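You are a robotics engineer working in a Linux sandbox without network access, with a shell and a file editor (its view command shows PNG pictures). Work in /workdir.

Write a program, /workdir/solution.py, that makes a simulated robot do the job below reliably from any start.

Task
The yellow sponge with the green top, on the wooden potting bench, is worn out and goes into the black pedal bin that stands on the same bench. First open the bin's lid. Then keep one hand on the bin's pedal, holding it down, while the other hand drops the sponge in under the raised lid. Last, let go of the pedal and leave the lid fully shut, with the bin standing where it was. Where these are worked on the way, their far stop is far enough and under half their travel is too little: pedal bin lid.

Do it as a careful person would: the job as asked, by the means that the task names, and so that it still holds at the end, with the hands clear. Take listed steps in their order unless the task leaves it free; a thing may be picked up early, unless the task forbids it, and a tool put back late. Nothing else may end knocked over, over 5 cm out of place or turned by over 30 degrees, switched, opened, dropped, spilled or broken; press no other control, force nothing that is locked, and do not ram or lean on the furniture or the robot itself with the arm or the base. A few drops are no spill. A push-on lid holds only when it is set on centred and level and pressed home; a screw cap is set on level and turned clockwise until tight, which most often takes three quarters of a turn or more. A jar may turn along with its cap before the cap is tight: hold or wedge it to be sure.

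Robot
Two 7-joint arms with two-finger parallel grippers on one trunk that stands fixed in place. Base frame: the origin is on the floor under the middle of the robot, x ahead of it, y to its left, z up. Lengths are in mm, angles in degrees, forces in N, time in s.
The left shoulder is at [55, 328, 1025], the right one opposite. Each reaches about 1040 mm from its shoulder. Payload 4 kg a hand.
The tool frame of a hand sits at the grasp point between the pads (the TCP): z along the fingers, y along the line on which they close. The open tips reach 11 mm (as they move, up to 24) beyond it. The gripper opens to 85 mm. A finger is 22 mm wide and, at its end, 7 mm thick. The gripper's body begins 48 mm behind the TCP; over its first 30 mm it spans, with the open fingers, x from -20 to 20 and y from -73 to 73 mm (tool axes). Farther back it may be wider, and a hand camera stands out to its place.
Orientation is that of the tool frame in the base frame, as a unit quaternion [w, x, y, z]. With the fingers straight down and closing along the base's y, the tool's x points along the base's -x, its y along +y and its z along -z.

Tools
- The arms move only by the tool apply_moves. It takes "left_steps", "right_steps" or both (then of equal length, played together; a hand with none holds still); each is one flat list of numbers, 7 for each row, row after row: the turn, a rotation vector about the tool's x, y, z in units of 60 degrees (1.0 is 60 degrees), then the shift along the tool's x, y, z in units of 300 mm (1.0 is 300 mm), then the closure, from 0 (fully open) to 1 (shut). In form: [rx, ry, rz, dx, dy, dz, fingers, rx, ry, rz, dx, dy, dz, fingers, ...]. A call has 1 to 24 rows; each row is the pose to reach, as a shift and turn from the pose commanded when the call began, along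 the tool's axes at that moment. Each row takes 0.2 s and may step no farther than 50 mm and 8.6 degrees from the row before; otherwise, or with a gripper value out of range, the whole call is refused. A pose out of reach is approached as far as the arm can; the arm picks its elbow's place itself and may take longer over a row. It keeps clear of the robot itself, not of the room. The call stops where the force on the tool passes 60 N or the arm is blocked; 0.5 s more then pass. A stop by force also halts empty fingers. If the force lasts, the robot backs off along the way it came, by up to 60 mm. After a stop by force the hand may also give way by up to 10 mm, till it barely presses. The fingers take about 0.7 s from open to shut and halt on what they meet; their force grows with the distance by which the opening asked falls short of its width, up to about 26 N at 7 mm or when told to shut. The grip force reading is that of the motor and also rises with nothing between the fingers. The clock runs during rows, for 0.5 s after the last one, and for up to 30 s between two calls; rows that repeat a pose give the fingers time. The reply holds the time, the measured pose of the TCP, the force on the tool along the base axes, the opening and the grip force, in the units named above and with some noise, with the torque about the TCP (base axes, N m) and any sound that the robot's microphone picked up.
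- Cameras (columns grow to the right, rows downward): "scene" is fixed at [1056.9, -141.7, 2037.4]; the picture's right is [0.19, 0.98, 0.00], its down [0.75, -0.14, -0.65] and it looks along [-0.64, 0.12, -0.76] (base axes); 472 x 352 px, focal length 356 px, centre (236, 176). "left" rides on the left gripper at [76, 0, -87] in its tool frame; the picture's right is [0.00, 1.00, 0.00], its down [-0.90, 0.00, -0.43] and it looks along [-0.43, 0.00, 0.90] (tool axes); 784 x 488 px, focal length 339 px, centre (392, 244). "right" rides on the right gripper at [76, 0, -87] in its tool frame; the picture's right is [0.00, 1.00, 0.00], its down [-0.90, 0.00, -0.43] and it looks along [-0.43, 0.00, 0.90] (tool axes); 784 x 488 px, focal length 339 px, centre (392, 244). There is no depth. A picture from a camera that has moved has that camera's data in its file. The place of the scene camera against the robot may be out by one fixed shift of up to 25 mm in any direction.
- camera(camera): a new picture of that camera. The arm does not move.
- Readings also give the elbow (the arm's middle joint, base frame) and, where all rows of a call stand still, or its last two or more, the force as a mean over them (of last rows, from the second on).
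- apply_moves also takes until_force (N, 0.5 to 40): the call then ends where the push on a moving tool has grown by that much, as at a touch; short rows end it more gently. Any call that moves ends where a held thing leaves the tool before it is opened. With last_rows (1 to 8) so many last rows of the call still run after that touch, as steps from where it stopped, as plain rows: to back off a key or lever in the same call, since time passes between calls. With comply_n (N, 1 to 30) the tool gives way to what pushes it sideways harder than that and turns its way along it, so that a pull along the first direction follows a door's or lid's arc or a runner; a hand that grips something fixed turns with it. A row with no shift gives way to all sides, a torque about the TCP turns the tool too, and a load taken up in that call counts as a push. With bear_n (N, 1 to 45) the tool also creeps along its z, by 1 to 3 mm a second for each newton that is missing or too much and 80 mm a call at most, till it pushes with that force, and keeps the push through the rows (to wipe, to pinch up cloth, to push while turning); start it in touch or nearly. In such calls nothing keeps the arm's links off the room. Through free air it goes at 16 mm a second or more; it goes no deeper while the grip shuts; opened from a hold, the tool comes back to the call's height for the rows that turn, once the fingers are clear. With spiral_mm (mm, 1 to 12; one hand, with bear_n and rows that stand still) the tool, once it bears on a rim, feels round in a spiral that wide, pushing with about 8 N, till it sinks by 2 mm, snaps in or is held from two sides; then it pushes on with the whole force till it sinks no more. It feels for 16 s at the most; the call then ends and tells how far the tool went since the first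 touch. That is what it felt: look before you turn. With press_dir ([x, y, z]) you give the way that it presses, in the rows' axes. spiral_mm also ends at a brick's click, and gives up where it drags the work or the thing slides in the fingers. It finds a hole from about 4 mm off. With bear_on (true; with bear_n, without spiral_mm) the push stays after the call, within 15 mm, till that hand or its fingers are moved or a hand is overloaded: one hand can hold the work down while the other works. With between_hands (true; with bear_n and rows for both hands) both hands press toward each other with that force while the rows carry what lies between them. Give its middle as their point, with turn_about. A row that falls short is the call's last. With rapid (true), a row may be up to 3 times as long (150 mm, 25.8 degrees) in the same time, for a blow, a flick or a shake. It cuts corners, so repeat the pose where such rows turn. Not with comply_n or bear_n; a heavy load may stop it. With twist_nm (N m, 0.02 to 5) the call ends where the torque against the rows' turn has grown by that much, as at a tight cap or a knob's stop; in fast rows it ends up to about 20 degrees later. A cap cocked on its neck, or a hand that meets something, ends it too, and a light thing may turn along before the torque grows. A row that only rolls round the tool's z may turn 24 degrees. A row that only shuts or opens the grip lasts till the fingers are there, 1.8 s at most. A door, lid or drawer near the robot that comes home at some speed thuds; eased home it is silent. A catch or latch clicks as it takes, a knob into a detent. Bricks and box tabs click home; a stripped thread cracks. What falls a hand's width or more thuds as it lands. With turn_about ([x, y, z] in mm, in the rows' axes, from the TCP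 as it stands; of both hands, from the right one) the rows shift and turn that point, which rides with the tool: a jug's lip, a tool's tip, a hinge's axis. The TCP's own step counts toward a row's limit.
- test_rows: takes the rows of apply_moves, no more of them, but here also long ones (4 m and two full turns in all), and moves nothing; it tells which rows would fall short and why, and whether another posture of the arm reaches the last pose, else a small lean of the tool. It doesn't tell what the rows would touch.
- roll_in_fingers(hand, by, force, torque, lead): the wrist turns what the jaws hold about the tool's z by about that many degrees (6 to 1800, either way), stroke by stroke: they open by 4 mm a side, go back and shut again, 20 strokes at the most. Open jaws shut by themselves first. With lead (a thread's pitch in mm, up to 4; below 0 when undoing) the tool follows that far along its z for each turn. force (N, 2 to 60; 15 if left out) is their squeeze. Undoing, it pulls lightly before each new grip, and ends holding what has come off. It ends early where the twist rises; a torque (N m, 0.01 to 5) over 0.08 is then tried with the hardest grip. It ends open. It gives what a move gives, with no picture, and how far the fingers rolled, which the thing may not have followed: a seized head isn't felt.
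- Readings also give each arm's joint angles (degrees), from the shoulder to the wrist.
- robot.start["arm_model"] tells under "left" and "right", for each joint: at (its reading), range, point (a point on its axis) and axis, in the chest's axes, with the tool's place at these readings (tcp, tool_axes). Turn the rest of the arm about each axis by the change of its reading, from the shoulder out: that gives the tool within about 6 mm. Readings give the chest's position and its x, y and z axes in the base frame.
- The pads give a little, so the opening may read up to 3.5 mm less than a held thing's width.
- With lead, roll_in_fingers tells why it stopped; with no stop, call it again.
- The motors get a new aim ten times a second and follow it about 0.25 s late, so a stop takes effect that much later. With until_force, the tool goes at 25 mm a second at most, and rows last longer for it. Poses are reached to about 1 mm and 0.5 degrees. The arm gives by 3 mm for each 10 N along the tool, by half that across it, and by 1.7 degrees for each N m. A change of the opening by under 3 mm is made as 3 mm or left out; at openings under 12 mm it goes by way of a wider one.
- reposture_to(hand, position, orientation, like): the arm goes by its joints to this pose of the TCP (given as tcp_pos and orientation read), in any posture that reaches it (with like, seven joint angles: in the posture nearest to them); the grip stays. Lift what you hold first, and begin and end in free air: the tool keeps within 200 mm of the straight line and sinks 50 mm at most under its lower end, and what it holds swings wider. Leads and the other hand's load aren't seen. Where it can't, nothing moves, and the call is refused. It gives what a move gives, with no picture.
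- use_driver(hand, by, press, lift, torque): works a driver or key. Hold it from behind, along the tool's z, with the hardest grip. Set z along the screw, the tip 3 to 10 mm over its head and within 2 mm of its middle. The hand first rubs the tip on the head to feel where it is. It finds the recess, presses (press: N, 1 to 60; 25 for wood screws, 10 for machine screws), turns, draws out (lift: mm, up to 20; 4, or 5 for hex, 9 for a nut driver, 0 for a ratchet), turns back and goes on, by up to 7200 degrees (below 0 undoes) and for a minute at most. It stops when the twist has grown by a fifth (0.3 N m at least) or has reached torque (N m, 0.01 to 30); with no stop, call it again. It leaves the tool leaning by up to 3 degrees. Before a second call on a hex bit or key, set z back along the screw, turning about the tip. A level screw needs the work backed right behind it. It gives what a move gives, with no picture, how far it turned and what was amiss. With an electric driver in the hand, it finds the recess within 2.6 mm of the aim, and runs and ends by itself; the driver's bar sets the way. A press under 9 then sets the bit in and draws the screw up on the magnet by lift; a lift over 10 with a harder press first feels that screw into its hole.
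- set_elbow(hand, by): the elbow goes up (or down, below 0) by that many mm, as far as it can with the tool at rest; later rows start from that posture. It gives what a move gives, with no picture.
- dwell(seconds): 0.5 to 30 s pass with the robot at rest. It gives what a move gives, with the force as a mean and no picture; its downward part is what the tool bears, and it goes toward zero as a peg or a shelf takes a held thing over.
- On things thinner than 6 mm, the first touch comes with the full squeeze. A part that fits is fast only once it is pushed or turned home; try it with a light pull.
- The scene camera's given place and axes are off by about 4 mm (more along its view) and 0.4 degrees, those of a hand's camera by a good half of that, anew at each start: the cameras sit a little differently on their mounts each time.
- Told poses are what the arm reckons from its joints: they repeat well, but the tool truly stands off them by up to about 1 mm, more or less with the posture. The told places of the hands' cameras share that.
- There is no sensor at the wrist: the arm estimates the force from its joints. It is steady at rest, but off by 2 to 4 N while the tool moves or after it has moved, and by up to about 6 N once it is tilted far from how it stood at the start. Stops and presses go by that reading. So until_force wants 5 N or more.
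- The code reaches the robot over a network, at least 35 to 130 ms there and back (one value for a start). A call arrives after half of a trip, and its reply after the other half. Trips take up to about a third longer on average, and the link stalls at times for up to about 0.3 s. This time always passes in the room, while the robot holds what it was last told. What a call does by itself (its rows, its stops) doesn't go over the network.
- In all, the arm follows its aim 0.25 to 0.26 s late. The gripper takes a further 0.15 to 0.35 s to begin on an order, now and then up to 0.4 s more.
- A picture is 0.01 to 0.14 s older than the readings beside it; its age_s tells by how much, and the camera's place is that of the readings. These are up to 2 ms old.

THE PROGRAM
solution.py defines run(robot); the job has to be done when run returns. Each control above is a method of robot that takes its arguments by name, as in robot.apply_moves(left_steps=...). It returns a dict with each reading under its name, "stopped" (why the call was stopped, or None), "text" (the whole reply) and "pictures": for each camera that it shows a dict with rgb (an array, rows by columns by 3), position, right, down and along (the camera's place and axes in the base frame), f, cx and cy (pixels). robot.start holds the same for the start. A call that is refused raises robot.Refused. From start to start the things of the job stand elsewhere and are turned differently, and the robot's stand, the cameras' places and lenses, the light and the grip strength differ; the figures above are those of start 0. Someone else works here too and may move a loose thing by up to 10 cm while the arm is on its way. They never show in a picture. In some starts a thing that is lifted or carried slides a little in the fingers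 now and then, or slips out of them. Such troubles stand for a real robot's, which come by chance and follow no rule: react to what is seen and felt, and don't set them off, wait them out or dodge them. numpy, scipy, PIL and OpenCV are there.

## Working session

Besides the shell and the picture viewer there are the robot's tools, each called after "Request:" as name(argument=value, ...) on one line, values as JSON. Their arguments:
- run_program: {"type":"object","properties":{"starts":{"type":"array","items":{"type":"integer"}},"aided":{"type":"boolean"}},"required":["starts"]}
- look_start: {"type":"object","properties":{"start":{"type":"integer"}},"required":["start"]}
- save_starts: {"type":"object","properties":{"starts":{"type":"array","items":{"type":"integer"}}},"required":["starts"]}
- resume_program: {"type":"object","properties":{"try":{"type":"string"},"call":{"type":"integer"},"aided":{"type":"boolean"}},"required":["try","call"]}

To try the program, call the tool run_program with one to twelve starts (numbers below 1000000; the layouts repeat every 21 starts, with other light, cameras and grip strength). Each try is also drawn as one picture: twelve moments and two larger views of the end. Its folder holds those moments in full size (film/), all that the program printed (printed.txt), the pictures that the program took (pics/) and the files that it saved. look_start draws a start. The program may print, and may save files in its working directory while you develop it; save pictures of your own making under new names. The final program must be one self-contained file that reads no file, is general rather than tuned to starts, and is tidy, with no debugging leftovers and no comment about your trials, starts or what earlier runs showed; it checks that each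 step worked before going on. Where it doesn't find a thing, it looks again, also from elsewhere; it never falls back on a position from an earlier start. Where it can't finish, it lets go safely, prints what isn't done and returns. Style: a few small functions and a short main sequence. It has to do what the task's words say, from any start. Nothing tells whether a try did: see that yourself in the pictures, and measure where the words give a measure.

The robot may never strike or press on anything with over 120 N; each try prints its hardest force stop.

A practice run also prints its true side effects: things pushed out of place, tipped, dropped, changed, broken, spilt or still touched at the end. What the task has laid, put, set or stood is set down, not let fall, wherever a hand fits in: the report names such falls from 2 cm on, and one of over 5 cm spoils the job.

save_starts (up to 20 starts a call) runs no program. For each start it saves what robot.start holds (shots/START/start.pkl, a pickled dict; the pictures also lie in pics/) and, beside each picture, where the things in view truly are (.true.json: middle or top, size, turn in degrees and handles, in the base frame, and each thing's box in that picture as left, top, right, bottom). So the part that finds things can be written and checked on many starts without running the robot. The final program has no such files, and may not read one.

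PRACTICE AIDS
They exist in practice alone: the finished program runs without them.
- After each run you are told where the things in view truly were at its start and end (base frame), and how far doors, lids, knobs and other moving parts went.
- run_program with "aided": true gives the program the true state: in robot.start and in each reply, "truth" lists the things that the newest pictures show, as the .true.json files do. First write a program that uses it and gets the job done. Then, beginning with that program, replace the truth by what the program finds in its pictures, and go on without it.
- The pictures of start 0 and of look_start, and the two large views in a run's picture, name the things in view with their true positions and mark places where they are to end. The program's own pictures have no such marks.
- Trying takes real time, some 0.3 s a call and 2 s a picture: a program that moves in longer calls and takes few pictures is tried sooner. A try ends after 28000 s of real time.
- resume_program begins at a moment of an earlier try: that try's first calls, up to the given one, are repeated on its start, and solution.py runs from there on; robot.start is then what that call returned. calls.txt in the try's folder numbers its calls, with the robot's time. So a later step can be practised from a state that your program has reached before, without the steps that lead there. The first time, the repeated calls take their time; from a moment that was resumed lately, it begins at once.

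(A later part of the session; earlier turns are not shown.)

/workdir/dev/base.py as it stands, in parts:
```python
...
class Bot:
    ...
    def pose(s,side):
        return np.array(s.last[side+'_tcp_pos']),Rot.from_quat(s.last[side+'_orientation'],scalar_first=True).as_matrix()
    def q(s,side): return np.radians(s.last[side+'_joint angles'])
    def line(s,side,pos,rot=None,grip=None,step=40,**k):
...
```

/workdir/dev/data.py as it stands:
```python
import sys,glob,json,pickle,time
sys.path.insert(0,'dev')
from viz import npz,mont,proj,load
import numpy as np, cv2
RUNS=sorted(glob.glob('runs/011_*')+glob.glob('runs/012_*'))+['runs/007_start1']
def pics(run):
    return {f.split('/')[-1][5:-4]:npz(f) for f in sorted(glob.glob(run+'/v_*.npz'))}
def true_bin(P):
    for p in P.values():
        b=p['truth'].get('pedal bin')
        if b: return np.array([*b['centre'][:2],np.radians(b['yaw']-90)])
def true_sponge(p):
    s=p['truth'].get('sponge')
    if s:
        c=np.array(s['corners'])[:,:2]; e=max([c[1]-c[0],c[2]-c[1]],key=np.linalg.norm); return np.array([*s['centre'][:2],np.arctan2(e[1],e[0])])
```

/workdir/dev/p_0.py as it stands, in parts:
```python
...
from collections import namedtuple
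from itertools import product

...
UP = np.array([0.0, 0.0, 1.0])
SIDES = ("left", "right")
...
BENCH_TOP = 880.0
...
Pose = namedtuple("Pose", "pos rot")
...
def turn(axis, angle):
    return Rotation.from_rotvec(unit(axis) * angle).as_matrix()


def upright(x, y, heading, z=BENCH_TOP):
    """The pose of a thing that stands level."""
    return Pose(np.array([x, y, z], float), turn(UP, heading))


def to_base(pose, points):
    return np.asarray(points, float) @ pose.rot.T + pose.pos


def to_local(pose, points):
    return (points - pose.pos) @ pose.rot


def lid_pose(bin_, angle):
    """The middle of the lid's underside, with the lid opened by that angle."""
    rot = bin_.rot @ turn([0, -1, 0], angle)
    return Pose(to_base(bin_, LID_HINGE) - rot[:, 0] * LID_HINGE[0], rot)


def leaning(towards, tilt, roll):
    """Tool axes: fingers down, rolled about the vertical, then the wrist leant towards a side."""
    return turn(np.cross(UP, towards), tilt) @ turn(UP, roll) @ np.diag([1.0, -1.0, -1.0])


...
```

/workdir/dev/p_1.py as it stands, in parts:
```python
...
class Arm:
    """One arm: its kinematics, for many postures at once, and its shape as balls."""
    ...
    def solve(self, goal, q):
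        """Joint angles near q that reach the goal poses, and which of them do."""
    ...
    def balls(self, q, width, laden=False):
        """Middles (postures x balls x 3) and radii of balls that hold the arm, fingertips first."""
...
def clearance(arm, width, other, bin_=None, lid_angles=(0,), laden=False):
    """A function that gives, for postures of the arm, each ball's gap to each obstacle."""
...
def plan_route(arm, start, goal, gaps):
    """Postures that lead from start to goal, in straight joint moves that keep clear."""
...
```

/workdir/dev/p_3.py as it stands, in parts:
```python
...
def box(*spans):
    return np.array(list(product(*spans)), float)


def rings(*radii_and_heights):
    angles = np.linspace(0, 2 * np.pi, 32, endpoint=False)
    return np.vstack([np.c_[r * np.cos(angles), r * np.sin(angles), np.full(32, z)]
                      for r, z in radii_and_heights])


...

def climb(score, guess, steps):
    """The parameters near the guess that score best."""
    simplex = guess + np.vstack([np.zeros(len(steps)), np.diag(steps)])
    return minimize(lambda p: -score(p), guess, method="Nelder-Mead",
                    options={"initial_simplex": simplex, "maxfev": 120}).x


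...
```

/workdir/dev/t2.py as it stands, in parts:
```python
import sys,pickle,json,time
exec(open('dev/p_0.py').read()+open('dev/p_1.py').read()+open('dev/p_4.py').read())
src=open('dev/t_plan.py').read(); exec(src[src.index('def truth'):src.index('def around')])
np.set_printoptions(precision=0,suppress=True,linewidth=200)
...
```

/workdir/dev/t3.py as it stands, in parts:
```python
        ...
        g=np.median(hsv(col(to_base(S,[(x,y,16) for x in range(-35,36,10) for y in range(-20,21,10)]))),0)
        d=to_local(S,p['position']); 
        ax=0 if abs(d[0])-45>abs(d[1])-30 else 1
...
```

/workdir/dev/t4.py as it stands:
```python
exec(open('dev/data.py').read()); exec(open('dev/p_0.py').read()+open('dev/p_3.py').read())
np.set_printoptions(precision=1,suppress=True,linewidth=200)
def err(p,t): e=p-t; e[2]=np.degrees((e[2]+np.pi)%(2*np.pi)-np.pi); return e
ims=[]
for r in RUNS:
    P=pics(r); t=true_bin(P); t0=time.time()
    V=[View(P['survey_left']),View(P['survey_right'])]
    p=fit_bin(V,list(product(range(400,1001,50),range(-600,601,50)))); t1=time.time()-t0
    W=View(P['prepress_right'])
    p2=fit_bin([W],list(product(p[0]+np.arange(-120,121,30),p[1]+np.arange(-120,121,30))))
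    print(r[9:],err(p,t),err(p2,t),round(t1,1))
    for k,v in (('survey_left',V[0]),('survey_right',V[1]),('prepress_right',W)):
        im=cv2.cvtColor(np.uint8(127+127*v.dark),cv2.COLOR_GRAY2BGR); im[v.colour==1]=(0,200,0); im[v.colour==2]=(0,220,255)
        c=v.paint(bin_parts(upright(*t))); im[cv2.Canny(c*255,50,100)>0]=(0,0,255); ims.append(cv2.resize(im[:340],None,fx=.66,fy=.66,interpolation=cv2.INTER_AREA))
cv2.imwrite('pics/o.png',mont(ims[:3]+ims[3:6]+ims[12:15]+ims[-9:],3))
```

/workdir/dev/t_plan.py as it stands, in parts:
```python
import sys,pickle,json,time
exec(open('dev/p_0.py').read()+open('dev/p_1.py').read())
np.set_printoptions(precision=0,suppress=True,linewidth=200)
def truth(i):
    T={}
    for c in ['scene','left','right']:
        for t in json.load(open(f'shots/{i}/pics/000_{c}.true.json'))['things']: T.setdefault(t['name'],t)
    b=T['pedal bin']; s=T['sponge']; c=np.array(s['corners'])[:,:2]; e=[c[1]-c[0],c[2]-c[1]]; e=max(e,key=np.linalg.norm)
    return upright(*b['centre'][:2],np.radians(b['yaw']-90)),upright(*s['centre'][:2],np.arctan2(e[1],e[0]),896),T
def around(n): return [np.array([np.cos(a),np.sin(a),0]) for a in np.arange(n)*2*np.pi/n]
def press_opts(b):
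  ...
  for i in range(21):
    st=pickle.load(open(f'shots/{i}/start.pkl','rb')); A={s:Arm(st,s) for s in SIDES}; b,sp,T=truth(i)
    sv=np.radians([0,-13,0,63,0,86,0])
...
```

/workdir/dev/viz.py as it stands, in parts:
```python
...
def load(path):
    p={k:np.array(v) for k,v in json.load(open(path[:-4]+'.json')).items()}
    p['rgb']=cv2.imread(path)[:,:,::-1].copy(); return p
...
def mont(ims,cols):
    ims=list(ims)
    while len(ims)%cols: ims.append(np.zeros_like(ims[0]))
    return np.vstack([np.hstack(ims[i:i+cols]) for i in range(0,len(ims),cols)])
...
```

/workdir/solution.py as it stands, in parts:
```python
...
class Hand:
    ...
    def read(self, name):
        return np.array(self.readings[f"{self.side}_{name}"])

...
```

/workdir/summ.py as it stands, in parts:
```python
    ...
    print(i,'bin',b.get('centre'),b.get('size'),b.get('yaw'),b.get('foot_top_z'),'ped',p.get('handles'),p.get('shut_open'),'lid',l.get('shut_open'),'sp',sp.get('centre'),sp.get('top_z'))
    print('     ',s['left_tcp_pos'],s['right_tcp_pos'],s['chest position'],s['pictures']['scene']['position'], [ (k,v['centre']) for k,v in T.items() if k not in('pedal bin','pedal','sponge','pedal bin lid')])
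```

```bash
cd /workdir; python3 - <<'E'
s=open('dev/p_3.py').read()
a=s.index('BODY = '); b=s.index('def climb')
s=s[:a]+'''BODY = rings((123, 0), (123, 12), *[(118, z) for z in (120, 240, 350)])
LID = rings((123, 0), (123, 4), (100, 16), (60, 26))
TAB = box((110, 142), (-33, 33), (2, 9))
PEDAL = box((110, 175), (-44, 44), (34, 44))


'''+s[b:]
open('dev/p_3.py','w').write(s)
E
python3 dev/t4.py
cat > dev/t6.py <<'E'
import sys,pickle,json,time
exec(open('dev/p_0.py').read()+open('dev/p_1.py').read()+open('dev/p_4.py').read())
src=open('dev/t_plan.py').read(); exec(src[src.index('def truth'):src.index('def around')])
np.set_printoptions(precision=0,suppress=True,linewidth=200)
for x,h,tilt in ((420,540,45),(400,600,38),(380,600,40),(400,580,36)):
  print(x,h,tilt)
  for i in range(21):
    st=pickle.load(open(f'shots/{i}/start.pkl','rb')); A={s:Arm(st,s) for s in SIDES}; b,sp,T=truth(i)
    Q={s:np.radians(st[s+'_joint angles']) for s in SIDES}; out=[]
    for s,o in (SIDES[::-1],SIDES):
        goal=Pose(np.array([x,335 if s=='left' else -335,880+h]),leaning([-1,0,0],np.radians(tilt),0))
        q,ok=A[s].solve(goal,np.radians([[0,-10,0,65,0,85,0]])); q=q[0]
        m,r=A[o].balls(Q[o][None],85); g=clearance(A[s],85,(m[0],r)); gb=clearance(A[s],85,(m[0],r),b)
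        try: route=plan_route(A[s],Q[s],q,g)
        except Trouble: out.append('FAIL'); continue
        path=np.vstack([np.linspace(a,c,40) for a,c in zip(route,route[1:])]); G=gb(path).reshape(len(path),-1,9).min((0,1))
        out+=[len(route),int(G[7]),int(G[0])]; Q[s]=q
    print('  ',i,*out,end=';')
  print(np.degrees(q),ok)
print(pickle.load(open('shots/1/start.pkl','rb'))['right_tcp_pos'],pickle.load(open('shots/7/start.pkl','rb'))['right_tcp_pos'])
E
python3 dev/t6.py
```

```text
start0 [ 4.7 -0.8 -0.6] [ 14.5 -25.1 176.8] 0.3
start15 [-4.6 -0.  -0.9] [-2.5 -0.7 -0.5] 0.3
start17 [2.9 1.7 1.1] [-2.   1.3 -0.1] 0.3
start19 [ 0.3  0.3 -1.3] [ 1.1 -2.3 -0.3] 0.3
start3 [-0.8  0.2 -1. ] [-2.  -2.7 -0.7] 0.3
start7 [ 2.5 -3.2  1.3] [   6.   27. -178.] 0.3
start23 [ 1.  -3.   0.2] [-2.1  0.8 -0.2] 0.3
start24 [ 0.3 -2.8  0.8] [  17.8   23.9 -120. ] 0.3
start26 [-1.2 -1.7  0.9] [-3.4 -1.5 -0. ] 0.3
start27 [ 1.  -0.1 -6.3] [ 3.4 -2.5 -0.4] 0.3
start29 [ 1.1 -0.2  0.8] [-1.5  0.3  1. ] 0.3
start30 [ 2.9 -1.7 -0.6] [-2.5 -0.3 -0.8] 0.3
start31 [0.4 0.4 0.2] [ 2.5 -0.5  0.1] 0.3
start32 [1.8 0.7 0.8] [-0.1  2.4  0.1] 0.3
start33 [ 4.5 -3.7  0.6] [-0.4 -1.1 -0.2] 0.3
start34 [-5.1 -0.6 -2.9] [-3.2  1.4 -0.6] 0.3
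start1 [-1.   3.1 21.1] [-0.2  3.1  0. ] 0.3
420 540 45
   0 4 238 144 3 280 146;   1 3 182 135 3 353 145;   2 3 221 134 3 385 143;   3 4 70 143 3 388 143;   4 3 135 145 4 394 144;   5 3 219 134 3 385 144;   6 4 148 144 4 394 144;   7 3 210 145 4 229 143;   8 4 178 144 3 315 145;   9 4 161 143 4 460 144;   10 3 180 135 3 354 145;   11 4 217 143 3 315 143;   12 3 205 134 3 385 145;   13 3 144 134 3 288 145;   14 4 180 143 3 361 147;   15 3 418 135 3 105 140;   16 3 217 135 3 385 145;   17 3 6 143 3 476 145;   18 4 158 142 4 381 145;   19 4 196 145 3 533 144;   20 3 219 135 3 385 145;[ -0. -13.   1.  63.  -1.  86.   1.] [ True]
400 600 38
   0 3 238 144 3 280 143;   1 3 182 135 3 353 144;   2 3 221 134 3 385 143;   3 3 68 144 3 388 147;   4 3 127 142 3 394 147;   5 3 221 134 3 385 145;   6 3 148 143 3 394 147;   7 3 210 144 3 229 146;   8 3 188 145 3 315 145;   9 3 156 145 3 459 143;   10 3 182 135 3 354 145;   11 3 192 145 3 315 147;   12 3 221 134 3 385 145;   13 3 144 134 3 288 145;   14 3 186 145 3 361 143;   15 3 528 135 3 105 140;   16 3 221 135 3 385 144;   17 3 6 144 3 476 147;   18 3 158 144 3 381 144;   19 3 196 143 3 533 144;   20 3 221 135 3 385 144;[ -0.   0.   2.  27.  -2. 110.   1.] [False]
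380 600 40
   0 3 238 145 3 280 145;   1 3 182 135 3 343 144;   2 3 221 134 3 385 145;   3 3 70 145 3 379 146;   4 3 150 145 3 394 144;   5 3 221 134 3 385 145;   6 3 136 145 3 394 144;   7 3 210 144 3 217 146;   8 3 173 145 3 315 142;   9 3 161 145 3 463 143;   10 3 182 135 3 354 144;   11 3 217 145 3 315 144;   12 3 221 134 3 385 145;   13 3 144 134 3 244 144;   14 3 186 145 3 361 147;   15 3 499 135 3 105 140;   16 3 209 135 3 385 145;   17 3 6 145 3 476 144;   18 3 147 145 3 381 147;   19 3 196 145 3 533 147;   20 3 221 135 3 349 145;[  0.  -5.   2.  35.  -1. 110.   1.] [ True]
400 580 36
   0 3 238 144 3 273 145;   1 3 180 135 3 353 145;   2 3 221 134 3 385 145;   3 3 69 145 3 388 147;   4 3 150 144 3 378 145;   5 3 220 134 3 385 145;   6 3 145 143 3 394 146;   7 3 210 145 3 229 144;   8 3 193 144 3 315 145;   9 3 161 143 3 463 146;   10 3 182 135 3 338 144;   11 3 215 143 3 315 144;   12 3 221 134 3 356 145;   13 3 143 134 3 288 144;   14 3 181 144 3 330 142;   15 3 510 135 3 105 140;   16 3 221 135 3 385 145;   17 3 6 145 3 476 147;   18 3 158 145 3 345 146;   19 3 196 144 3 533 145;   20 3 221 135 3 338 143;[  0.  -2.   2.  34.  -1. 110.   1.] [False]
[373.5, -334.6, 1129.4] [373.6, -335.3, 1129.1]
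```

```bash
cd /workdir; cat > dev/p_3.py <<'E'


# ---------------------------------------------------------------- seeing

class View:
    """A picture, with how dark each pixel is and whether it has one of the sponge's colours."""

    def __init__(self, picture, fingers=()):
        axes = [picture[name] for name in ("right", "down", "along")]
        self.pose = Pose(np.array(picture["position"]), np.array(axes).T)
        self.f, self.centre = picture["f"], np.array([picture["cx"], picture["cy"]]) - 0.5
        rgb = cv2.GaussianBlur(np.float32(picture["rgb"]), (0, 0), 0.8)
        hue, saturation, value = cv2.split(cv2.cvtColor(rgb, cv2.COLOR_RGB2HSV))
        self.shape = value.shape
        self.clear = self.paint(fingers) == 0

        level = np.log(value + 8)
        overall = np.percentile(level[self.clear], 80) - 0.62 - level
        nearby = cv2.GaussianBlur(level, (0, 0), 6) - level
        wood = (hue > 10) & (hue < 50) & (saturation > 0.25) & (overall < 0)
        wood_hue = np.median(np.append(hue[wood], 30))
        wood_saturation = np.median(np.append(saturation[wood], 0.4))
        green = (hue > 80) & (hue < 170) & (saturation > 0.22)
        yellow = (hue > wood_hue + 7) & (hue <= 80) & (saturation > wood_saturation + 0.04)
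        self.colour = np.uint8(GREEN * green + YELLOW * yellow) * (value > 12)
        self.dark = (np.tanh(overall / 0.2) + np.tanh(nearby / 0.15)) / 2 * (self.clear & ~green)

    def project(self, points):
        p = to_local(self.pose, points)
        p = p[p[:, 2] > 20]
        return self.centre + self.f * p[:, :2] / p[:, 2:]

    def ray(self, pixel):
        return self.pose.rot @ np.r_[(pixel - self.centre) / self.f, 1]

    def paint(self, parts, labels=repeat(1)):
        """The picture that convex parts, given by their corners, make; later ones lie in front."""
        canvas = np.zeros(self.shape, np.uint8)
        for corners, label in zip(parts, labels):
            pixels = np.int32(self.project(corners) * 16)
            if len(pixels) > 2:
                cv2.fillConvexPoly(canvas, cv2.convexHull(pixels), label, shift=4)
        return canvas


def box(*spans):
    return np.array(list(product(*spans)), float)


def rings(*radii_and_heights):
    angles = np.linspace(0, 2 * np.pi, 32, endpoint=False)
    return np.vstack([np.c_[r * np.cos(angles), r * np.sin(angles), np.full(32, z)]
                      for r, z in radii_and_heights])


GREEN, YELLOW = 1, 2
BODY = rings((123, 0), (123, 12), *[(118, z) for z in (120, 240, 350)])
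LID = rings((123, 0), (123, 4), (100, 16), (60, 26))
TAB = box((110, 142), (-33, 33), (2, 9))
PEDAL = box((110, 175), (-44, 44), (34, 44))
FOAM, PAD = box((-44, 44), (-29, 29), (-16, 9)), box((-44, 44), (-29, 29), (9, 16))
LIES = [np.eye(3), turn([1, 0, 0], np.pi), turn([1, 0, 0], np.pi / 2),
        turn([1, 0, 0], np.pi / 2) @ turn(UP, np.pi / 2)]
SPONGE_SIZE = np.array(SPONGE_SIZE)


def finger_parts(tool, width):
    """What the two fingers hide from the hand's camera."""
    finger = np.vstack([box((-13, 13), (width / 2 - 3, width / 2 + 12), (25 - 11 * (width / 85) ** 2,)),
                        box((-22, 22), (0, 90), (-75,)), box((-22, 22), (width / 2 + 36,), (-30,))])
    return [to_base(tool, finger * [1, side, 1]) for side in (1, -1)]


def climb(score, guess, steps):
    """The parameters near the guess that score best."""
    simplex = np.add(guess, np.vstack([np.zeros(len(steps)), np.diag(steps)]))
    return minimize(lambda p: -score(p), simplex[0], method="Nelder-Mead",
                    options={"initial_simplex": simplex, "maxfev": 120}).x


def bin_parts(bin_, lid_angle=0):
    lid = lid_pose(bin_, lid_angle)
    return [to_base(bin_, BODY), to_base(lid, LID), to_base(lid, TAB), to_base(bin_, PEDAL)]


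def darkness(views, parts):
    return sum(float(view.dark[view.paint(parts) > 0].sum()) for view in views)


def fit_bin(views, places, headings):
    def round_part(p):
        return darkness(views, bin_parts(upright(*p, 0))[:2])

    def whole(p):
        return darkness(views, bin_parts(upright(*p)))
    x, y = climb(round_part, max(places, key=round_part), [15, 15])
    guess = max(((x, y, heading) for heading in headings), key=whole)
    return climb(whole, guess, [4, 4, 0.08])


def lying(lie, x, y, heading):
    return Pose(np.array([x, y, BENCH_TOP + np.abs(lie[2]) @ SPONGE_SIZE / 2]), turn(UP, heading) @ lie)


def likeness(view, sponge):
    """How well the colours at and around a pose agree with the sponge being there (0 to 1)."""
    parts, labels = [to_base(sponge, FOAM), to_base(sponge, PAD)], [YELLOW, GREEN]
    if to_local(sponge, view.pose.pos)[2] < 9:
        parts, labels = parts[::-1], labels[::-1]
    model = view.paint(parts, labels)
    around = view.paint([sponge.pos + rings((75, 0))]) > 0
    around |= model > 0
    model, seen = model[around], view.colour[around]
    return (np.sum((model == seen) & (seen > 0)) + np.sum((model > 0) & (seen > 0))) / (2 * np.sum((model > 0) | (seen > 0)) + 1)


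def sponge_candidates(view):
    _, _, stats, middles = cv2.connectedComponentsWithStats(np.uint8(view.colour > 0))
    for area, middle in zip(stats[1:, 4], middles[1:]):
        ray = view.ray(middle)
        depth = (BENCH_TOP + 25 - view.pose.pos[2]) / ray[2]
        if depth > 0 and 1500 < area * (depth / view.f) ** 2 < 12000:
            yield (view.pose.pos + depth * ray)[:2]


def fit_sponge(view):
    found = []
    for (x, y), lie in product(sponge_candidates(view), LIES):
        def score(p):
            return likeness(view, lying(lie, *p))
        guess = max(((x, y, heading) for heading in np.arange(18) * np.pi / 9), key=score)
        best = climb(score, guess, [5, 5, 0.15])
        found.append((score(best), best, lie))
    return found
E
sed -i 's/from itertools import product/from itertools import product, repeat/' dev/p_0.py
cat >> dev/data.py <<'E'
def view_of(p):
    if p['width']<0: return View(p)
    C=np.array([[0,1,0],[-.9026,0,-.4305],[-.4305,0,.9026]]).T
    rot=np.array([p['right'],p['down'],p['along']]).T@C.T
    return View(p,finger_parts(Pose(p['position']-rot@[76,0,-87],rot),p['width']))
def err(p,t,m=2*np.pi): e=p-t; e[2]=np.degrees((e[2]+m/2)%m-m/2); return e
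E
cat > dev/t7.py <<'E'
exec(open('dev/data.py').read()); exec(open('dev/p_0.py').read()+open('dev/p_3.py').read())
np.set_printoptions(precision=1,suppress=True,linewidth=200)
ims=[]
for r in RUNS:
    P=pics(r); t=true_sponge(P['survey_left']); out=[]
    for k in ('survey_left','survey_right','pregrasp_left','grasp_left'):
        v=view_of(P[k]); t0=time.time(); F=fit_sponge(v); dt=time.time()-t0
        near=[f for f in F if np.linalg.norm(f[1][:2]-t[:2])<50]; far=[f[0] for f in F if np.linalg.norm(f[1][:2]-t[:2])>=50]
        if near:
            b=max(near,key=lambda f:f[0]); out+=['%.2f'%b[0],[i for i,l in enumerate(LIES) if l is b[2]][0],err(b[1],t,np.pi).round()]
        out+=['(%.2f) %.1fs|'%(max(far,default=0),dt)]
    print(r[9:],*out)
    for k in ('survey_left','prepress_right','lifted_left'):
        v=view_of(P[k]); im=P[k]['rgb'][:,:,::-1].copy(); im[cv2.Canny(np.uint8(v.clear)*255,50,100)>0]=(0,0,255); ims.append(cv2.resize(im[200:],None,fx=.6,fy=.6,interpolation=cv2.INTER_AREA))
cv2.imwrite('pics/o.png',mont(ims[:6],3))
E
python3 dev/t7.py
```

```text
start0 0.94 0 [ 3. -6.  0.] (0.66) 0.7s| 0.65 0 [-1.  1. -2.] (0.60) 0.5s| 0.89 0 [ 4. -1.  0.] (0.00) 0.3s| 0.82 0 [5. 1. 0.] (0.00) 0.4s|
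start15 0.92 0 [-0. -1.  0.] (0.66) 0.7s| (0.62) 0.2s| 0.96 0 [-0. -3. -0.] (0.00) 0.3s| 0.88 0 [-0. -2.  0.] (0.00) 0.4s|
start17 0.88 0 [1. 3. 0.] (0.67) 0.7s| 0.34 0 [ 19.   1. -51.] (0.70) 0.7s| 0.91 0 [ 3. -1. -0.] (0.00) 0.2s| 0.88 0 [ 4. -1. -0.] (0.00) 0.4s|
start19 0.95 0 [-2.  6. -0.] (0.68) 0.7s| 0.94 0 [-1.  1.  0.] (0.71) 0.7s| 0.90 0 [ 0. -0.  0.] (0.00) 0.3s| 0.84 0 [-0. -0. -0.] (0.00) 0.3s|
start3 0.92 0 [2. 2. 1.] (0.69) 0.7s| 0.70 0 [-12.   4.  28.] (0.69) 0.6s| 0.93 0 [3. 4. 1.] (0.00) 0.3s| 0.93 0 [ 3.  4. -0.] (0.00) 0.4s|
start7 0.94 0 [ 0. -3. -0.] (0.66) 1.1s| 0.28 2 [-35.  15.  85.] (0.46) 0.5s| 0.90 0 [ 1. -2.  0.] (0.00) 0.3s| 0.88 0 [ 2. -2. -0.] (0.00) 0.4s|
start23 0.95 0 [-0.  1. -1.] (0.66) 0.7s| 0.96 0 [ 0. -7. -0.] (0.48) 0.7s| 0.91 0 [ 1.  1. -0.] (0.00) 0.3s| 0.87 0 [1. 1. 0.] (0.00) 0.4s|
start24 0.93 0 [-3. -0. -1.] (0.68) 1.2s| 0.69 0 [-14.   5.  26.] (0.69) 0.7s| 0.91 0 [-1. -2.  1.] (0.00) 0.3s| 0.73 0 [-3. -2.  1.] (0.00) 0.3s|
start26 0.86 0 [ 5. -2. -0.] (0.71) 1.1s| 0.95 0 [-7. -7.  0.] (0.51) 0.7s| 0.88 0 [5. 1. 0.] (0.00) 0.2s| 0.88 0 [4. 2. 0.] (0.00) 0.4s|
start27 0.92 0 [ 4. -4. -0.] (0.68) 0.7s| 0.88 0 [-2. -2.  0.] (0.71) 0.7s| 0.92 0 [-5. -1. -1.] (0.55) 0.7s| 0.92 0 [-4. -1. -0.] (0.00) 0.4s|
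start29 0.91 0 [-2. -1.  0.] (0.67) 0.9s| (0.61) 0.4s| 0.88 0 [ 2.  2. -1.] (0.00) 0.2s| 0.84 0 [ 2.  2. -0.] (0.00) 0.4s|
start30 0.96 0 [-1.  1. -0.] (0.67) 1.3s| 0.96 0 [ 3. -4. -0.] (0.71) 0.7s| 0.93 0 [1. 1. 0.] (0.00) 0.3s| 0.89 0 [ 2.  2. -1.] (0.00) 0.4s|
start31 0.76 0 [-3.  4.  1.] (0.65) 0.7s| 0.95 0 [ 2. -1. -1.] (0.45) 0.7s| 0.90 0 [-2.  1. -0.] (0.00) 0.3s| 0.87 0 [-2.  2. -0.] (0.00) 0.4s|
start32 (0.67) 0.7s| 0.95 0 [ 1. -2.  0.] (0.27) 0.4s| 0.94 0 [4. 5. 0.] (0.00) 0.3s| 0.80 0 [4. 5. 0.] (0.00) 0.4s|
start33 0.97 0 [ 1.  1. -0.] (0.66) 0.7s| 0.96 0 [ 5. -8. -1.] (0.53) 0.7s| 0.90 0 [ 2. -1.  1.] (0.00) 0.3s| 0.86 0 [ 4. -2. -0.] (0.00) 0.3s|
start34 0.92 0 [ 3. -1.  1.] (0.66) 0.9s| 0.51 3 [-26.  -0.  -6.] (0.66) 0.7s| 0.90 0 [ 4. -2.  0.] (0.00) 0.3s| 0.88 0 [ 5. -2. -0.] (0.00) 0.4s|
start1 0.88 0 [-2.  5.  2.] (0.68) 1.5s| 0.95 0 [ 2.  3. -0.] (0.57) 0.7s| 0.89 0 [-2.  2.  0.] (0.00) 0.3s| 0.90 0 [-2.  2.  0.] (0.00) 0.4s|
```

View /workdir/pics/o.png

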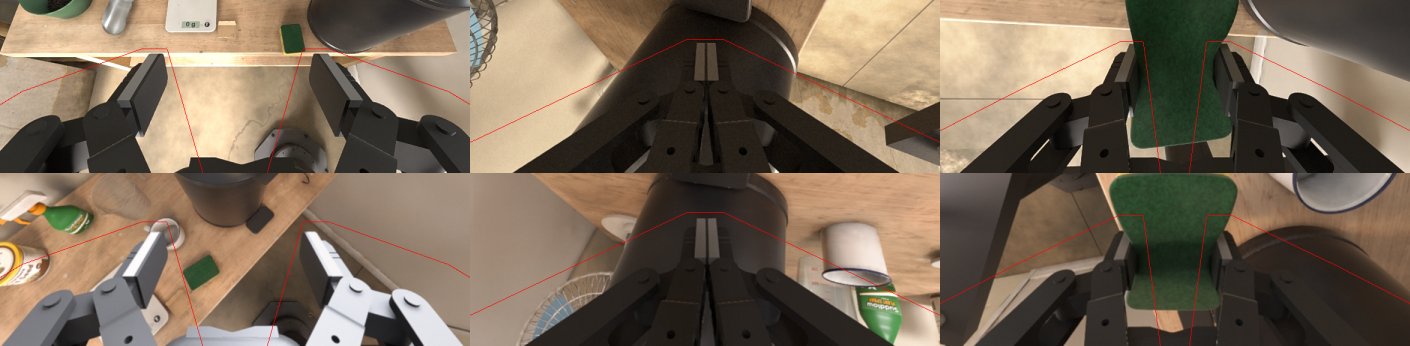

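```bash
cd /workdir; cat > dev/t8.py <<'E'
exec(open('dev/data.py').read()); exec(open('dev/p_0.py').read()+open('dev/p_3.py').read())
np.set_printoptions(precision=2,suppress=True,linewidth=200)
for r in RUNS[::2]+RUNS[-2:-1]:
    P=pics(r); t=true_sponge(P['survey_left']); out=[]
    for k in ('survey_left','survey_right'):
        v=view_of(P[k]); F=fit_sponge(v); H=cv2.cvtColor(cv2.GaussianBlur(np.float32(P[k]['rgb']),(0,0),.8),cv2.COLOR_RGB2HSV)
        seen=[]
        for s,p,l in sorted(F,key=lambda f:-f[0]):
            if s<.5 or any(np.linalg.norm(p[:2]-q)<80 for q in seen): continue
            seen.append(p[:2]); S=lying(l,*p); m=(v.paint([to_base(S,PAD),to_base(S,FOAM)])>0)&(v.colour==1)
            if m.sum()<5: print(r[9:],k[7:],'nogreen',round(s,2),p); continue
            print(r[9:],k[7:],'T' if np.linalg.norm(p[:2]-t[:2])<50 else 'F',round(s,2),[i for i,x in enumerate(LIES) if x is l],p[:2].round(),np.median(H[m],0),np.percentile(H[m][:,1],[10,90]))
E
python3 dev/t8.py
```

```text
start0 left T 0.94 [0] [595. 152.] [120.94   0.4   61.42] [0.37 0.44]
start0 left F 0.66 [3] [1106.  451.] [116.37   0.5  150.49] [0.37 0.53]
start0 right T 0.65 [0] [591. 159.] [98.92  0.41 70.31] [0.39 0.44]
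start0 right F 0.6 [3] [1156.  593.] [105.44   0.51 155.45] [0.41 0.56]
start17 left T 0.88 [0] [513. -51.] [109.21   0.4   80.76] [0.38 0.42]
start17 left F 0.67 [0] [998. 128.] [109.34   0.54 142.69] [0.4  0.57]
start17 right F 0.7 [3] [993. 196.] [118.36   0.47 170.24] [0.34 0.51]
start3 left T 0.92 [0] [562.  -5.] [113.77   0.39  75.85] [0.37 0.41]
start3 left F 0.69 [0] [999. 182.] [110.76   0.53 110.06] [0.45 0.55]
start3 right T 0.7 [0] [548.  -3.] [114.8    0.37  90.31] [0.34 0.39]
start3 right F 0.69 [3] [1000.  257.] [112.47   0.48 139.8 ] [0.42 0.51]
start23 left T 0.95 [0] [613. 111.] [115.62   0.4   76.23] [0.38 0.43]
start23 left F 0.66 [3] [1049.  286.] [113.61   0.53 129.87] [0.42 0.55]
start23 right T 0.96 [0] [613. 103.] [114.97   0.37  93.24] [0.34 0.39]
start26 left T 0.86 [0] [569. 103.] [132.11   0.41 103.88] [0.34 0.44]
start26 left F 0.71 [0] [693. 887.] [135.07   0.26 114.36] [0.23 0.27]
start26 left F 0.65 [0] [1058.  286.] [122.45   0.49 147.4 ] [0.37 0.52]
start26 left F 0.54 [2] [797. 816.] [134.65   0.24 141.37] [0.23 0.26]
start26 right T 0.95 [0] [557.  98.] [125.9    0.35 109.82] [0.3  0.38]
start26 right F 0.51 [2] [1094.  416.] [117.02   0.44 166.37] [0.34 0.49]
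start29 left T 0.91 [0] [665. 149.] [138.25   0.43  87.32] [0.35 0.46]
start29 left F 0.67 [3] [1106.  346.] [126.56   0.5  153.94] [0.38 0.53]
start29 left nogreen 0.53 [ 663.21 1136.14    4.29]
start29 right F 0.61 [0] [1151.  462.] [123.45   0.44 155.68] [0.31 0.48]
start29 right nogreen 0.51 [1132.91  628.13    2.8 ]
start31 left T 0.76 [0] [539. 118.] [119.05   0.39 100.56] [0.36 0.41]
start31 left F 0.65 [0] [992. 292.] [111.63   0.53 138.29] [0.46 0.55]
start31 right T 0.95 [0] [544. 113.] [116.8    0.36  90.45] [0.34 0.38]
start33 left T 0.97 [0] [587. 111.] [120.79   0.39 105.13] [0.36 0.43]
start33 left F 0.66 [0] [1052.  291.] [113.88   0.52 136.07] [0.43 0.55]
start33 right T 0.96 [0] [591. 102.] [125.56   0.37  89.47] [0.32 0.4 ]
start33 right F 0.53 [0] [1093.  398.] [116.8    0.48 105.43] [0.37 0.52]
start1 left T 0.88 [0] [559.  81.] [128.47   0.4   83.1 ] [0.35 0.43]
start1 left F 0.68 [0] [618. 885.] [135.58   0.26 101.03] [0.23 0.28]
start1 left F 0.67 [0] [994. 293.] [119.98   0.5  129.44] [0.4  0.52]
start1 right T 0.95 [0] [563.  79.] [130.86   0.39 116.07] [0.33 0.41]
start1 right nogreen 0.57 [1022.38  583.34    2.94]
start34 left T 0.92 [0] [563. 126.] [117.1    0.37 186.7 ] [0.35 0.39]
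start34 left F 0.66 [3] [1054.  291.] [108.84   0.44 253.83] [0.33 0.48]
start34 left F 0.64 [0] [671. 871.] [109.46   0.26 231.48] [0.23 0.27]
start34 right F 0.66 [0] [1073.  397.] [107.03   0.49 138.72] [0.39 0.53]
start34 right nogreen 0.55 [1027.45  657.53    2.24]
start34 right T 0.51 [3] [534. 127.] [108.71   0.39  94.11] [0.37 0.42]
```

```bash
cd /workdir; mkdir -p dev/old; cp dev/p_*.py dev/old/; cat > dev/p_0.py <<'E'
"""Throw the worn sponge into the pedal bin: one hand holds the pedal, the other drops the sponge.

Lengths are in mm and in the base frame; angles are in radians unless a name says otherwise.
"""
from collections import namedtuple
from itertools import product, repeat

import cv2
import numpy as np
from scipy.optimize import minimize
from scipy.spatial.transform import Rotation

Pose = namedtuple("Pose", "pos rot")
UP = np.array([0.0, 0.0, 1.0])
RNG = np.random.default_rng(0)
ATTEMPTS = 4

# Sizes of the things. The bin's own axes: x towards its pedal, z up from the middle of its foot.
BENCH_TOP = 880.0
BIN_RADIUS, BIN_RIM = 127.0, 345.0
LID_RADIUS, LID_HINGE, LID_RAISED = 131.0, np.array([-125.0, 0.0, 349.0]), np.radians(68)
PEDAL_SPOT, PEDAL_TRAVEL = np.array([152.0, 0.0, 44.0]), 29.0
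SPONGE_SIZE = np.array([90.0, 60.0, 32.0])

# The hand as balls (x, y, z, radius) in the tool's axes; the fingers are added by their opening.
HAND_BALLS = [(0, 52, -62, 22), (0, -52, -62, 22), (0, 42, -88, 22), (0, -42, -88, 22),
              (0, 0, -90, 40), (0, 0, -135, 44), (0, 0, -185, 44), (0, 0, -245, 46),
              (80, 0, -98, 23), (-33, 0, -102, 28), (56, 28, -160, 25), (56, -28, -160, 25)]
LOAD_BALLS = [(x, y, 8, 23) for x in (-30, 30) for y in (-12, 12)]
OPEN_WIDTH = 85.0

# Where a hand looks from: ahead, to its own side, and turned towards the middle.
LOOKOUTS = [(370, 335, 0.0), (400, 190, 0.0), (410, 370, 0.5)]


class Trouble(Exception):
    """A step did not work out."""


# ---------------------------------------------------------------- geometry

def unit(v):
    return np.asarray(v, float) / np.linalg.norm(v, axis=-1, keepdims=True)


def turn(axis, angle):
    return Rotation.from_rotvec(unit(axis) * angle).as_matrix()


def bearing(v):
    return np.arctan2(v[1], v[0])


def directions(count):
    return [turn(UP, angle)[:, 0] for angle in np.arange(count) * 2 * np.pi / count]


def upright(x, y, heading):
    """The pose of a thing that stands level on the bench."""
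    return Pose(np.array([x, y, BENCH_TOP]), turn(UP, heading))


def to_base(pose, points):
    return np.asarray(points, float) @ pose.rot.T + pose.pos


def to_local(pose, points):
    return (points - pose.pos) @ pose.rot


def lid_pose(bin_, angle):
    """The middle of the lid's underside, with the lid opened by that angle."""
    rot = bin_.rot @ turn([0, -1, 0], angle)
    return Pose(to_base(bin_, LID_HINGE) - rot[:, 0] * LID_HINGE[0], rot)


def leaning(towards, tilt, roll):
    """Tool axes: fingers down, rolled about the vertical, then the wrist leant towards a side."""
    return turn(np.cross(UP, towards), tilt) @ turn(UP, roll) @ np.diag([1.0, -1.0, -1.0])


def backed_off(pose, distance):
    return Pose(pose.pos - distance * pose.rot[:, 2], pose.rot)


def raised(pose, height):
    return Pose(pose.pos + height * UP, pose.rot)


def tip_reach(width):
    """How far the fingertips reach beyond the TCP at that opening."""
    return 23 - 12 * (width / OPEN_WIDTH) ** 2


def box(*spans):
    return np.array(list(product(*spans)), float)


def rings(*radii_and_heights):
    return np.vstack([r * np.array(directions(32)) + z * UP for r, z in radii_and_heights])
E
cat > dev/p_3.py <<'E'


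# ---------------------------------------------------------------- seeing

# The outlines of the things, as the corners of convex parts.
BODY = rings((123, 0), (123, 12), (118, 120), (118, 240), (118, 350))
LID = rings((123, 0), (123, 4), (100, 16), (60, 26))
TAB = box((110, 142), (-33, 33), (2, 9))
PEDAL = box((110, 175), (-44, 44), (34, 44))
FOAM, PAD = box((-44, 44), (-29, 29), (-16, 9)), box((-44, 44), (-29, 29), (9, 16))
AROUND_SPONGE = rings((75, 0))
# The sponge may lie green side up, green side down, on its side or on its end.
LIES = [np.eye(3), turn([1, 0, 0], np.pi), turn([1, 0, 0], np.pi / 2), turn([0, 1, 0], np.pi / 2)]
GREEN, YELLOW, PALE_GREEN = 1, 2, 3


class View:
    """A picture, with how dark each pixel is (-1 to 1) and which of the sponge's colours it has."""

    def __init__(self, picture, fingers=()):
        axes = [picture[name] for name in ("right", "down", "along")]
        self.pose = Pose(np.array(picture["position"]), np.array(axes).T)
        self.f, self.centre = picture["f"], np.array([picture["cx"], picture["cy"]]) - 0.5
        rgb = cv2.GaussianBlur(np.float32(picture["rgb"]), (0, 0), 0.8)
        hue, saturation, value = cv2.split(cv2.cvtColor(rgb, cv2.COLOR_RGB2HSV))
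        self.shape = value.shape
        clear = self.paint(fingers) == 0

        level = np.log(value + 8)
        overall = np.percentile(level[clear], 80) - 0.62 - level
        nearby = cv2.GaussianBlur(level, (0, 0), 6) - level
        wood = (hue > 10) & (hue < 50) & (saturation > 0.25) & (overall < 0)
        wood_hue = np.median(np.append(hue[wood], 30))
        wood_saturation = np.median(np.append(saturation[wood], 0.4))
        greenish = (hue > 80) & (hue < 170) & (value > 12)
        yellowish = (hue > wood_hue + 7) & (hue <= 80) & (value > 12)
        self.colour = np.select([greenish & (saturation > 0.26), greenish & (saturation > 0.14),
                                 yellowish & (saturation > wood_saturation + 0.04)],
                                [GREEN, PALE_GREEN, YELLOW]).astype(np.uint8)
        self.dark = (np.tanh(overall / 0.2) + np.tanh(nearby / 0.15)) / 2
        self.dark[~clear | (self.colour == GREEN)] = 0

    def paint(self, parts, labels=repeat(1)):
        """The picture that convex parts would make; later ones lie in front."""
        canvas = np.zeros(self.shape, np.uint8)
        for corners, label in zip(parts, labels):
            p = to_local(self.pose, corners)
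            p = p[p[:, 2] > 20]
            if len(p) > 2:
                pixels = np.int32(16 * (self.centre + self.f * p[:, :2] / p[:, 2:]))
                cv2.fillConvexPoly(canvas, cv2.convexHull(pixels), label, shift=4)
        return canvas

    def sponge_places(self):
        """The places on the bench of patches that have about the sponge's colours and size."""
        _, _, stats, middles = cv2.connectedComponentsWithStats(np.uint8(self.colour > 0))
        for area, middle in zip(stats[1:, cv2.CC_STAT_AREA], middles[1:]):
            ray = self.pose.rot @ np.r_[(middle - self.centre) / self.f, 1]
            depth = (BENCH_TOP + 25 - self.pose.pos[2]) / min(ray[2], -0.01)
            if area > 100 and 1500 < area * (depth / self.f) ** 2 < 16000:
                yield (self.pose.pos + depth * ray)[:2]


def finger_parts(tool, width):
    """What the two fingers hide from the hand's camera."""
    finger = np.vstack([box((-13, 13), (width / 2 - 3, width / 2 + 12), [tip_reach(width) + 2]),
                        box((-22, 22), [width / 2 + 30], [-30]), box((-22, 22), (0, 80), [-75])])
    return [to_base(tool, finger * [1, side, 1]) for side in (1, -1)]


def climb(score, guesses, steps):
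    """The parameters that score best, sought from the best of the guesses."""
    simplex = max(guesses, key=score) + np.vstack([np.zeros(len(steps)), np.diag(steps)])
    return minimize(lambda p: -score(p), simplex[0], method="Nelder-Mead",
                    options={"initial_simplex": simplex, "maxfev": 120}).x


def bin_parts(bin_, lid_angle=0.0):
    lid = lid_pose(bin_, lid_angle)
    return [to_base(bin_, BODY), to_base(bin_, PEDAL), to_base(lid, LID), to_base(lid, TAB)]


def darkness(views, parts):
    return sum(float(view.dark[view.paint(parts) > 0].sum()) for view in views)


def outline_contrast(views, parts):
    """How much darker it is just inside the outline of the parts than just outside (-2 to 2)."""
    inside, outside, brush = [], [], np.ones((9, 9), np.uint8)
    for view in views:
        shape, seen = view.paint(parts), view.dark != 0
        inside.extend(view.dark[(shape > cv2.erode(shape, brush)) & seen])
        outside.extend(view.dark[(shape < cv2.dilate(shape, brush)) & seen])
    return (np.sum(inside) - np.sum(outside)) * 2 / (len(inside) + len(outside) + 200)


def find_bin(views, near=None):
    """The pose of the shut bin, or None where it or the side of its pedal is not plain to see."""
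    def score(p):
        return darkness(views, bin_parts(upright(*p)))

    if near is None:
        guesses = box(range(400, 1051, 50), range(-650, 651, 50), [np.pi])
    else:
        shifts = range(-120, 121, 30)
        guesses = box(shifts, shifts, [0]) + [*near.pos[:2], bearing(near.rot[:, 0])]
    turns = box([0], [0], np.radians(range(0, 360, 8)))
    best = climb(score, climb(score, guesses, [15, 15, 0.1]) + turns, [4, 4, 0.08])
    lead = score(best) - max(map(score, best + turns[5:-4]))
    DBG.update(lead=round(lead),contrast=round(outline_contrast(views, bin_parts(upright(*best))),2),best=best)
    if lead > 300 and outline_contrast(views, bin_parts(upright(*best))) > 0.7:
        return upright(*best)
    return None


def lid_angle(views, bin_):
    return max(np.radians(range(0, 95, 3)), key=lambda a: darkness(views, bin_parts(bin_, a)))


def lying(lie, x, y, heading):
    height = np.abs(lie[2]) @ SPONGE_SIZE
    return Pose(np.array([x, y, BENCH_TOP + height / 2]), turn(UP, heading) @ lie)


def likeness(view, sponge):
    """How well the colours at and around a pose agree with the sponge being there (0 to 1)."""
    order = 1 if to_local(sponge, view.pose.pos)[2] > PAD[0, 2] else -1
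    model = view.paint([to_base(sponge, FOAM), to_base(sponge, PAD)][::order], [YELLOW, GREEN][::order])
    around = (view.paint([sponge.pos + AROUND_SPONGE]) | model) > 0
    model, seen = model[around], view.colour[around]
    agreed = np.sum((model > 0) & (seen > 0)) + np.sum((model > 0) & (seen == model))
    return agreed / (2 * np.sum((model > 0) | (seen > 0)) + 1)


def find_sponge(views, near=None):
    """The sponge's pose, or None. A fair likeness counts in two views, or near where it was."""
    found = []
    for view in views:
        for (x, y), lie in product(view.sponge_places(), LIES):
            best = climb(lambda p: likeness(view, lying(lie, *p)),
                         box([x], [y], np.radians(range(0, 360, 20))), [5, 5, 0.15])
            sponge = lying(lie, *best)
            first, second = sorted([0] + [likeness(v, sponge) for v in views], reverse=True)[:2]
            expected = near is not None and np.linalg.norm(sponge.pos - near.pos) < 150
            DBG.setdefault('sp',[]).append((first,second,best,lie))
            if first > 0.8 or (first > 0.55 and (second > 0.45 or expected)):
                found.append((first, sponge))
    return max(found, key=lambda pair: pair[0])[1] if found else None
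E
cat > dev/t9.py <<'E'
exec(open('dev/data.py').read()); exec(open('dev/p_0.py').read()+open('dev/p_3.py').read())
np.set_printoptions(precision=1,suppress=True,linewidth=200)
DBG={}
for r in RUNS:
    P=pics(r); t=true_bin(P); B=upright(*t); out=[]; V={k:view_of(p) for k,p in P.items()}
    S=[V['survey_left'],V['survey_right']]
    b=find_bin(S); out+=[err(DBG['best'],t).round(),DBG['lead'],DBG['contrast'],'|']
    find_bin([V['prepress_right']],upright(*(t+[60,-50,.1]))); out+=[err(DBG['best'],t).round(),DBG['lead'],DBG['contrast'],'| lid']
    for ks in (['open_scene'],['open_left'],['open_scene','open_left'],['above_left'],['survey_scene'],['end_left','end_right']):
        out+=[round(np.degrees(lid_angle([V[k] for k in ks],B))) if ks[0] in V else '-']
    DBG['sp']=[]; s=find_sponge(S); ts=true_sponge(P['survey_left'])
    far=[f for f in DBG['sp'] if np.linalg.norm(f[2][:2]-ts[:2])>50]; near=[f for f in DBG['sp'] if np.linalg.norm(f[2][:2]-ts[:2])<=50]
    out+=['| sp',(s.pos[:2]-ts[:2]).round() if s else None,'%.2f %.2f'%max(near,key=lambda f:f[0])[:2],'far %.2f %.2f'%(max([f[0] for f in far],default=0),max([f[1] for f in far],default=0))]
    print(r[9:],*out)
E
python3 dev/t9.py
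```

```text
start0 [ 5. -1. -2.] 1157 0.63 | [-2. -0.  0.] 1814 1.0 | lid 66 69 66 - 0 3 | sp [ 3. -6.] 0.94 0.52 far 0.65 0.19
start15 [-4.  0.  0.] 2120 0.95 | [-2. -1. -0.] 1611 0.98 | lid 81 3 81 - 87 0 | sp [-0. -1.] 0.92 0.00 far 0.61 0.00
start17 [2. 1. 1.] 1918 0.88 | [-1.  1.  0.] 1782 1.14 | lid 69 69 69 - 3 0 | sp [1. 3.] 0.88 0.32 far 0.69 0.30
start19 [ 1.  0. -1.] 1139 0.96 | [ 1. -3. -0.] 1471 1.17 | lid 66 33 66 - 12 0 | sp [-2.  6.] 0.95 0.85 far 0.71 0.30
start3 [ 0. -0. -0.] 1669 0.99 | [-1. -3. -0.] 2120 1.17 | lid 66 69 66 - 0 0 | sp [2. 2.] 0.92 0.66 far 0.70 0.31
start7 [ 4. -3.  1.] 1058 0.58 | [-2. -0. -0.] 2328 1.12 | lid 75 0 75 - 39 3 | sp [ 0. -3.] 0.94 0.19 far 0.64 0.20
start23 [ 2. -3. -0.] 1193 0.86 | [-2.  1. -0.] 1217 1.04 | lid 69 75 69 69 0 0 | sp [ 0. -7.] 0.96 0.76 far 0.64 0.22
start24 [ 0. -3.  1.] 1762 0.68 | [ 1.  0. -1.] 2162 0.94 | lid 66 72 69 66 3 0 | sp [-3. -0.] 0.93 0.69 far 0.69 0.34
start26 [-0. -2.  1.] 1602 0.91 | [-3. -1. -0.] 1264 0.96 | lid 69 93 69 69 0 0 | sp [-7. -7.] 0.95 0.65 far 0.64 0.28
start27 [ 1. -0.  2.] 2197 0.84 | [ 4. -2. -0.] 1400 1.11 | lid 72 78 72 69 0 0 | sp [ 4. -4.] 0.92 0.77 far 0.71 0.20
start29 [ 1. -1.  0.] 2018 0.94 | [-1.  0.  1.] 2943 1.09 | lid 66 69 69 66 0 3 | sp [-2. -1.] 0.90 0.12 far 0.66 0.28
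start30 [ 3. -2. -0.] 1110 0.91 | [-2.  1. -0.] 1627 1.06 | lid 69 63 69 69 93 0 | sp [ 3. -4.] 0.96 0.77 far 0.71 0.31
start31 [ 0.  0. -1.] 1204 0.86 | [ 3. -1.  0.] 1184 1.06 | lid 63 57 60 66 0 0 | sp [ 2. -1.] 0.95 0.61 far 0.65 0.21
start32 [2. 0. 1.] 1840 0.94 | [0. 2. 0.] 1212 1.04 | lid 69 75 72 69 3 0 | sp [ 0. -3.] 0.93 0.05 far 0.67 0.22
start33 [ 5. -3.  1.] 1550 0.96 | [ 0. -1. -0.] 1254 0.95 | lid 72 63 72 69 0 0 | sp [1. 1.] 0.97 0.76 far 0.66 0.23
start34 [-0.  2. -1.] 1494 0.53 | [-3.  1. -0.] 2331 1.23 | lid 66 0 66 69 0 0 | sp [ 3. -1.] 0.92 0.33 far 0.66 0.10
start1 [-0.  3. -1.] 467 0.72 | [-0.  3.  0.] 1074 1.06 | lid 66 57 66 - 0 3 | sp [2. 3.] 0.95 0.82 far 0.66 0.25
```

```bash
cd /workdir; python3 dev/viz.py 3 0.6 runs/007_start1/v_{09,10}*.npz runs/012_start29/v_{09,10}*.npz runs/012_start30/v_{09,10}*.npz
cat > dev/t10.py <<'E'
exec(open('dev/data.py').read()); exec(open('dev/p_0.py').read()+open('dev/p_3.py').read())
np.set_printoptions(precision=1,suppress=True,linewidth=200)
DBG={}
for r in RUNS[::2]:
    P=pics(r); t=true_bin(P); out=[]
    S=[view_of(P['survey_left']),view_of(P['survey_right'])]
    for d in ([0,450,0],[0,800,0],[-350,0,0],[0,-400,0]):
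        find_bin(S,upright(*(t+d))); out+=[(DBG['best']-t)[:2].round(),DBG['lead'],DBG['contrast'],'|']
    find_bin([view_of(P['pregrasp_left'])],upright(*t)); out+=[err(DBG['best'],t).round(),DBG['lead'],DBG['contrast'],'|']
    print(r[9:],*out)
E
python3 dev/t10.py; cat runs/012_start23/calls.txt | sed -n 38,44p | cut -c1-300
```

```text
start0 [ 6. -1.] 1198 0.61 | [ 158. 1027.] 90 0.15 | [-414.  -96.] 939 0.37 | [ 302. -257.] 399 0.11 | [  8.   1. 105.] 7 0.48 |
start17 [-374.  479.] 135 0.34 | [ 51. 948.] 123 0.18 | [-316.  149.] 3 0.49 | [-330. -470.] 0 0.0 | [ 0.  1. -0.] 955 0.85 |
start3 [-378.  394.] 157 0.67 | [   6. 1208.] 275 0.21 | [-356.   42.] 71 0.2 | [-410. -450.] 0 0.0 | [ 4.  1. -1.] 2680 0.67 |
start23 [325. 872.] 304 0.24 | [  43. 1203.] 184 0.31 | [-475.  -56.] 300 0.43 | [ 2. -3.] 1199 0.88 | [ 2. -0.  2.] 4 1.05 |
start26 [325. 864.] 266 0.23 | [  25. 1205.] 175 0.28 | [-459. -181.] 315 0.1 | [ 273. -203.] 54 0.07 | [ 3. -1. 29.] 13 1.32 |
start29 [415. 875.] 216 0.25 | [ 158. 1007.] 278 0.34 | [-440.  -98.] 59 0.54 | [ 876. -441.] 0 0.0 | [   3.   -2. -136.] 63 0.98 |
start31 [  37. 1201.] 107 0.29 | [ -14. 1061.] 361 0.09 | [-374. -209.] 99 0.35 | [ 359. -377.] 273 0.17 | [-2. -2.  0.] 714 0.89 |
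start33 [310. 862.] 316 0.17 | [ -70. 1204.] 258 0.24 | [-561. -224.] 494 0.19 | [ 5. -3.] 1508 0.96 | [-120. -120.    0.] 0 0.0 |
start1 [  42. 1199.] 76 0.26 | [-92. 974.] -352 0.19 | [-434.  -53.] 212 0.24 | [ 426. -431.] 62 0.07 | [-3.  1.  2.] 5 0.98 |
38 63.4 s camera
39 65.1 s apply_moves
40 66.9 s apply_moves
41 67.0 s camera
42 68.7 s apply_moves
43 68.7 s camera
44 71.4 s reposture_to
```

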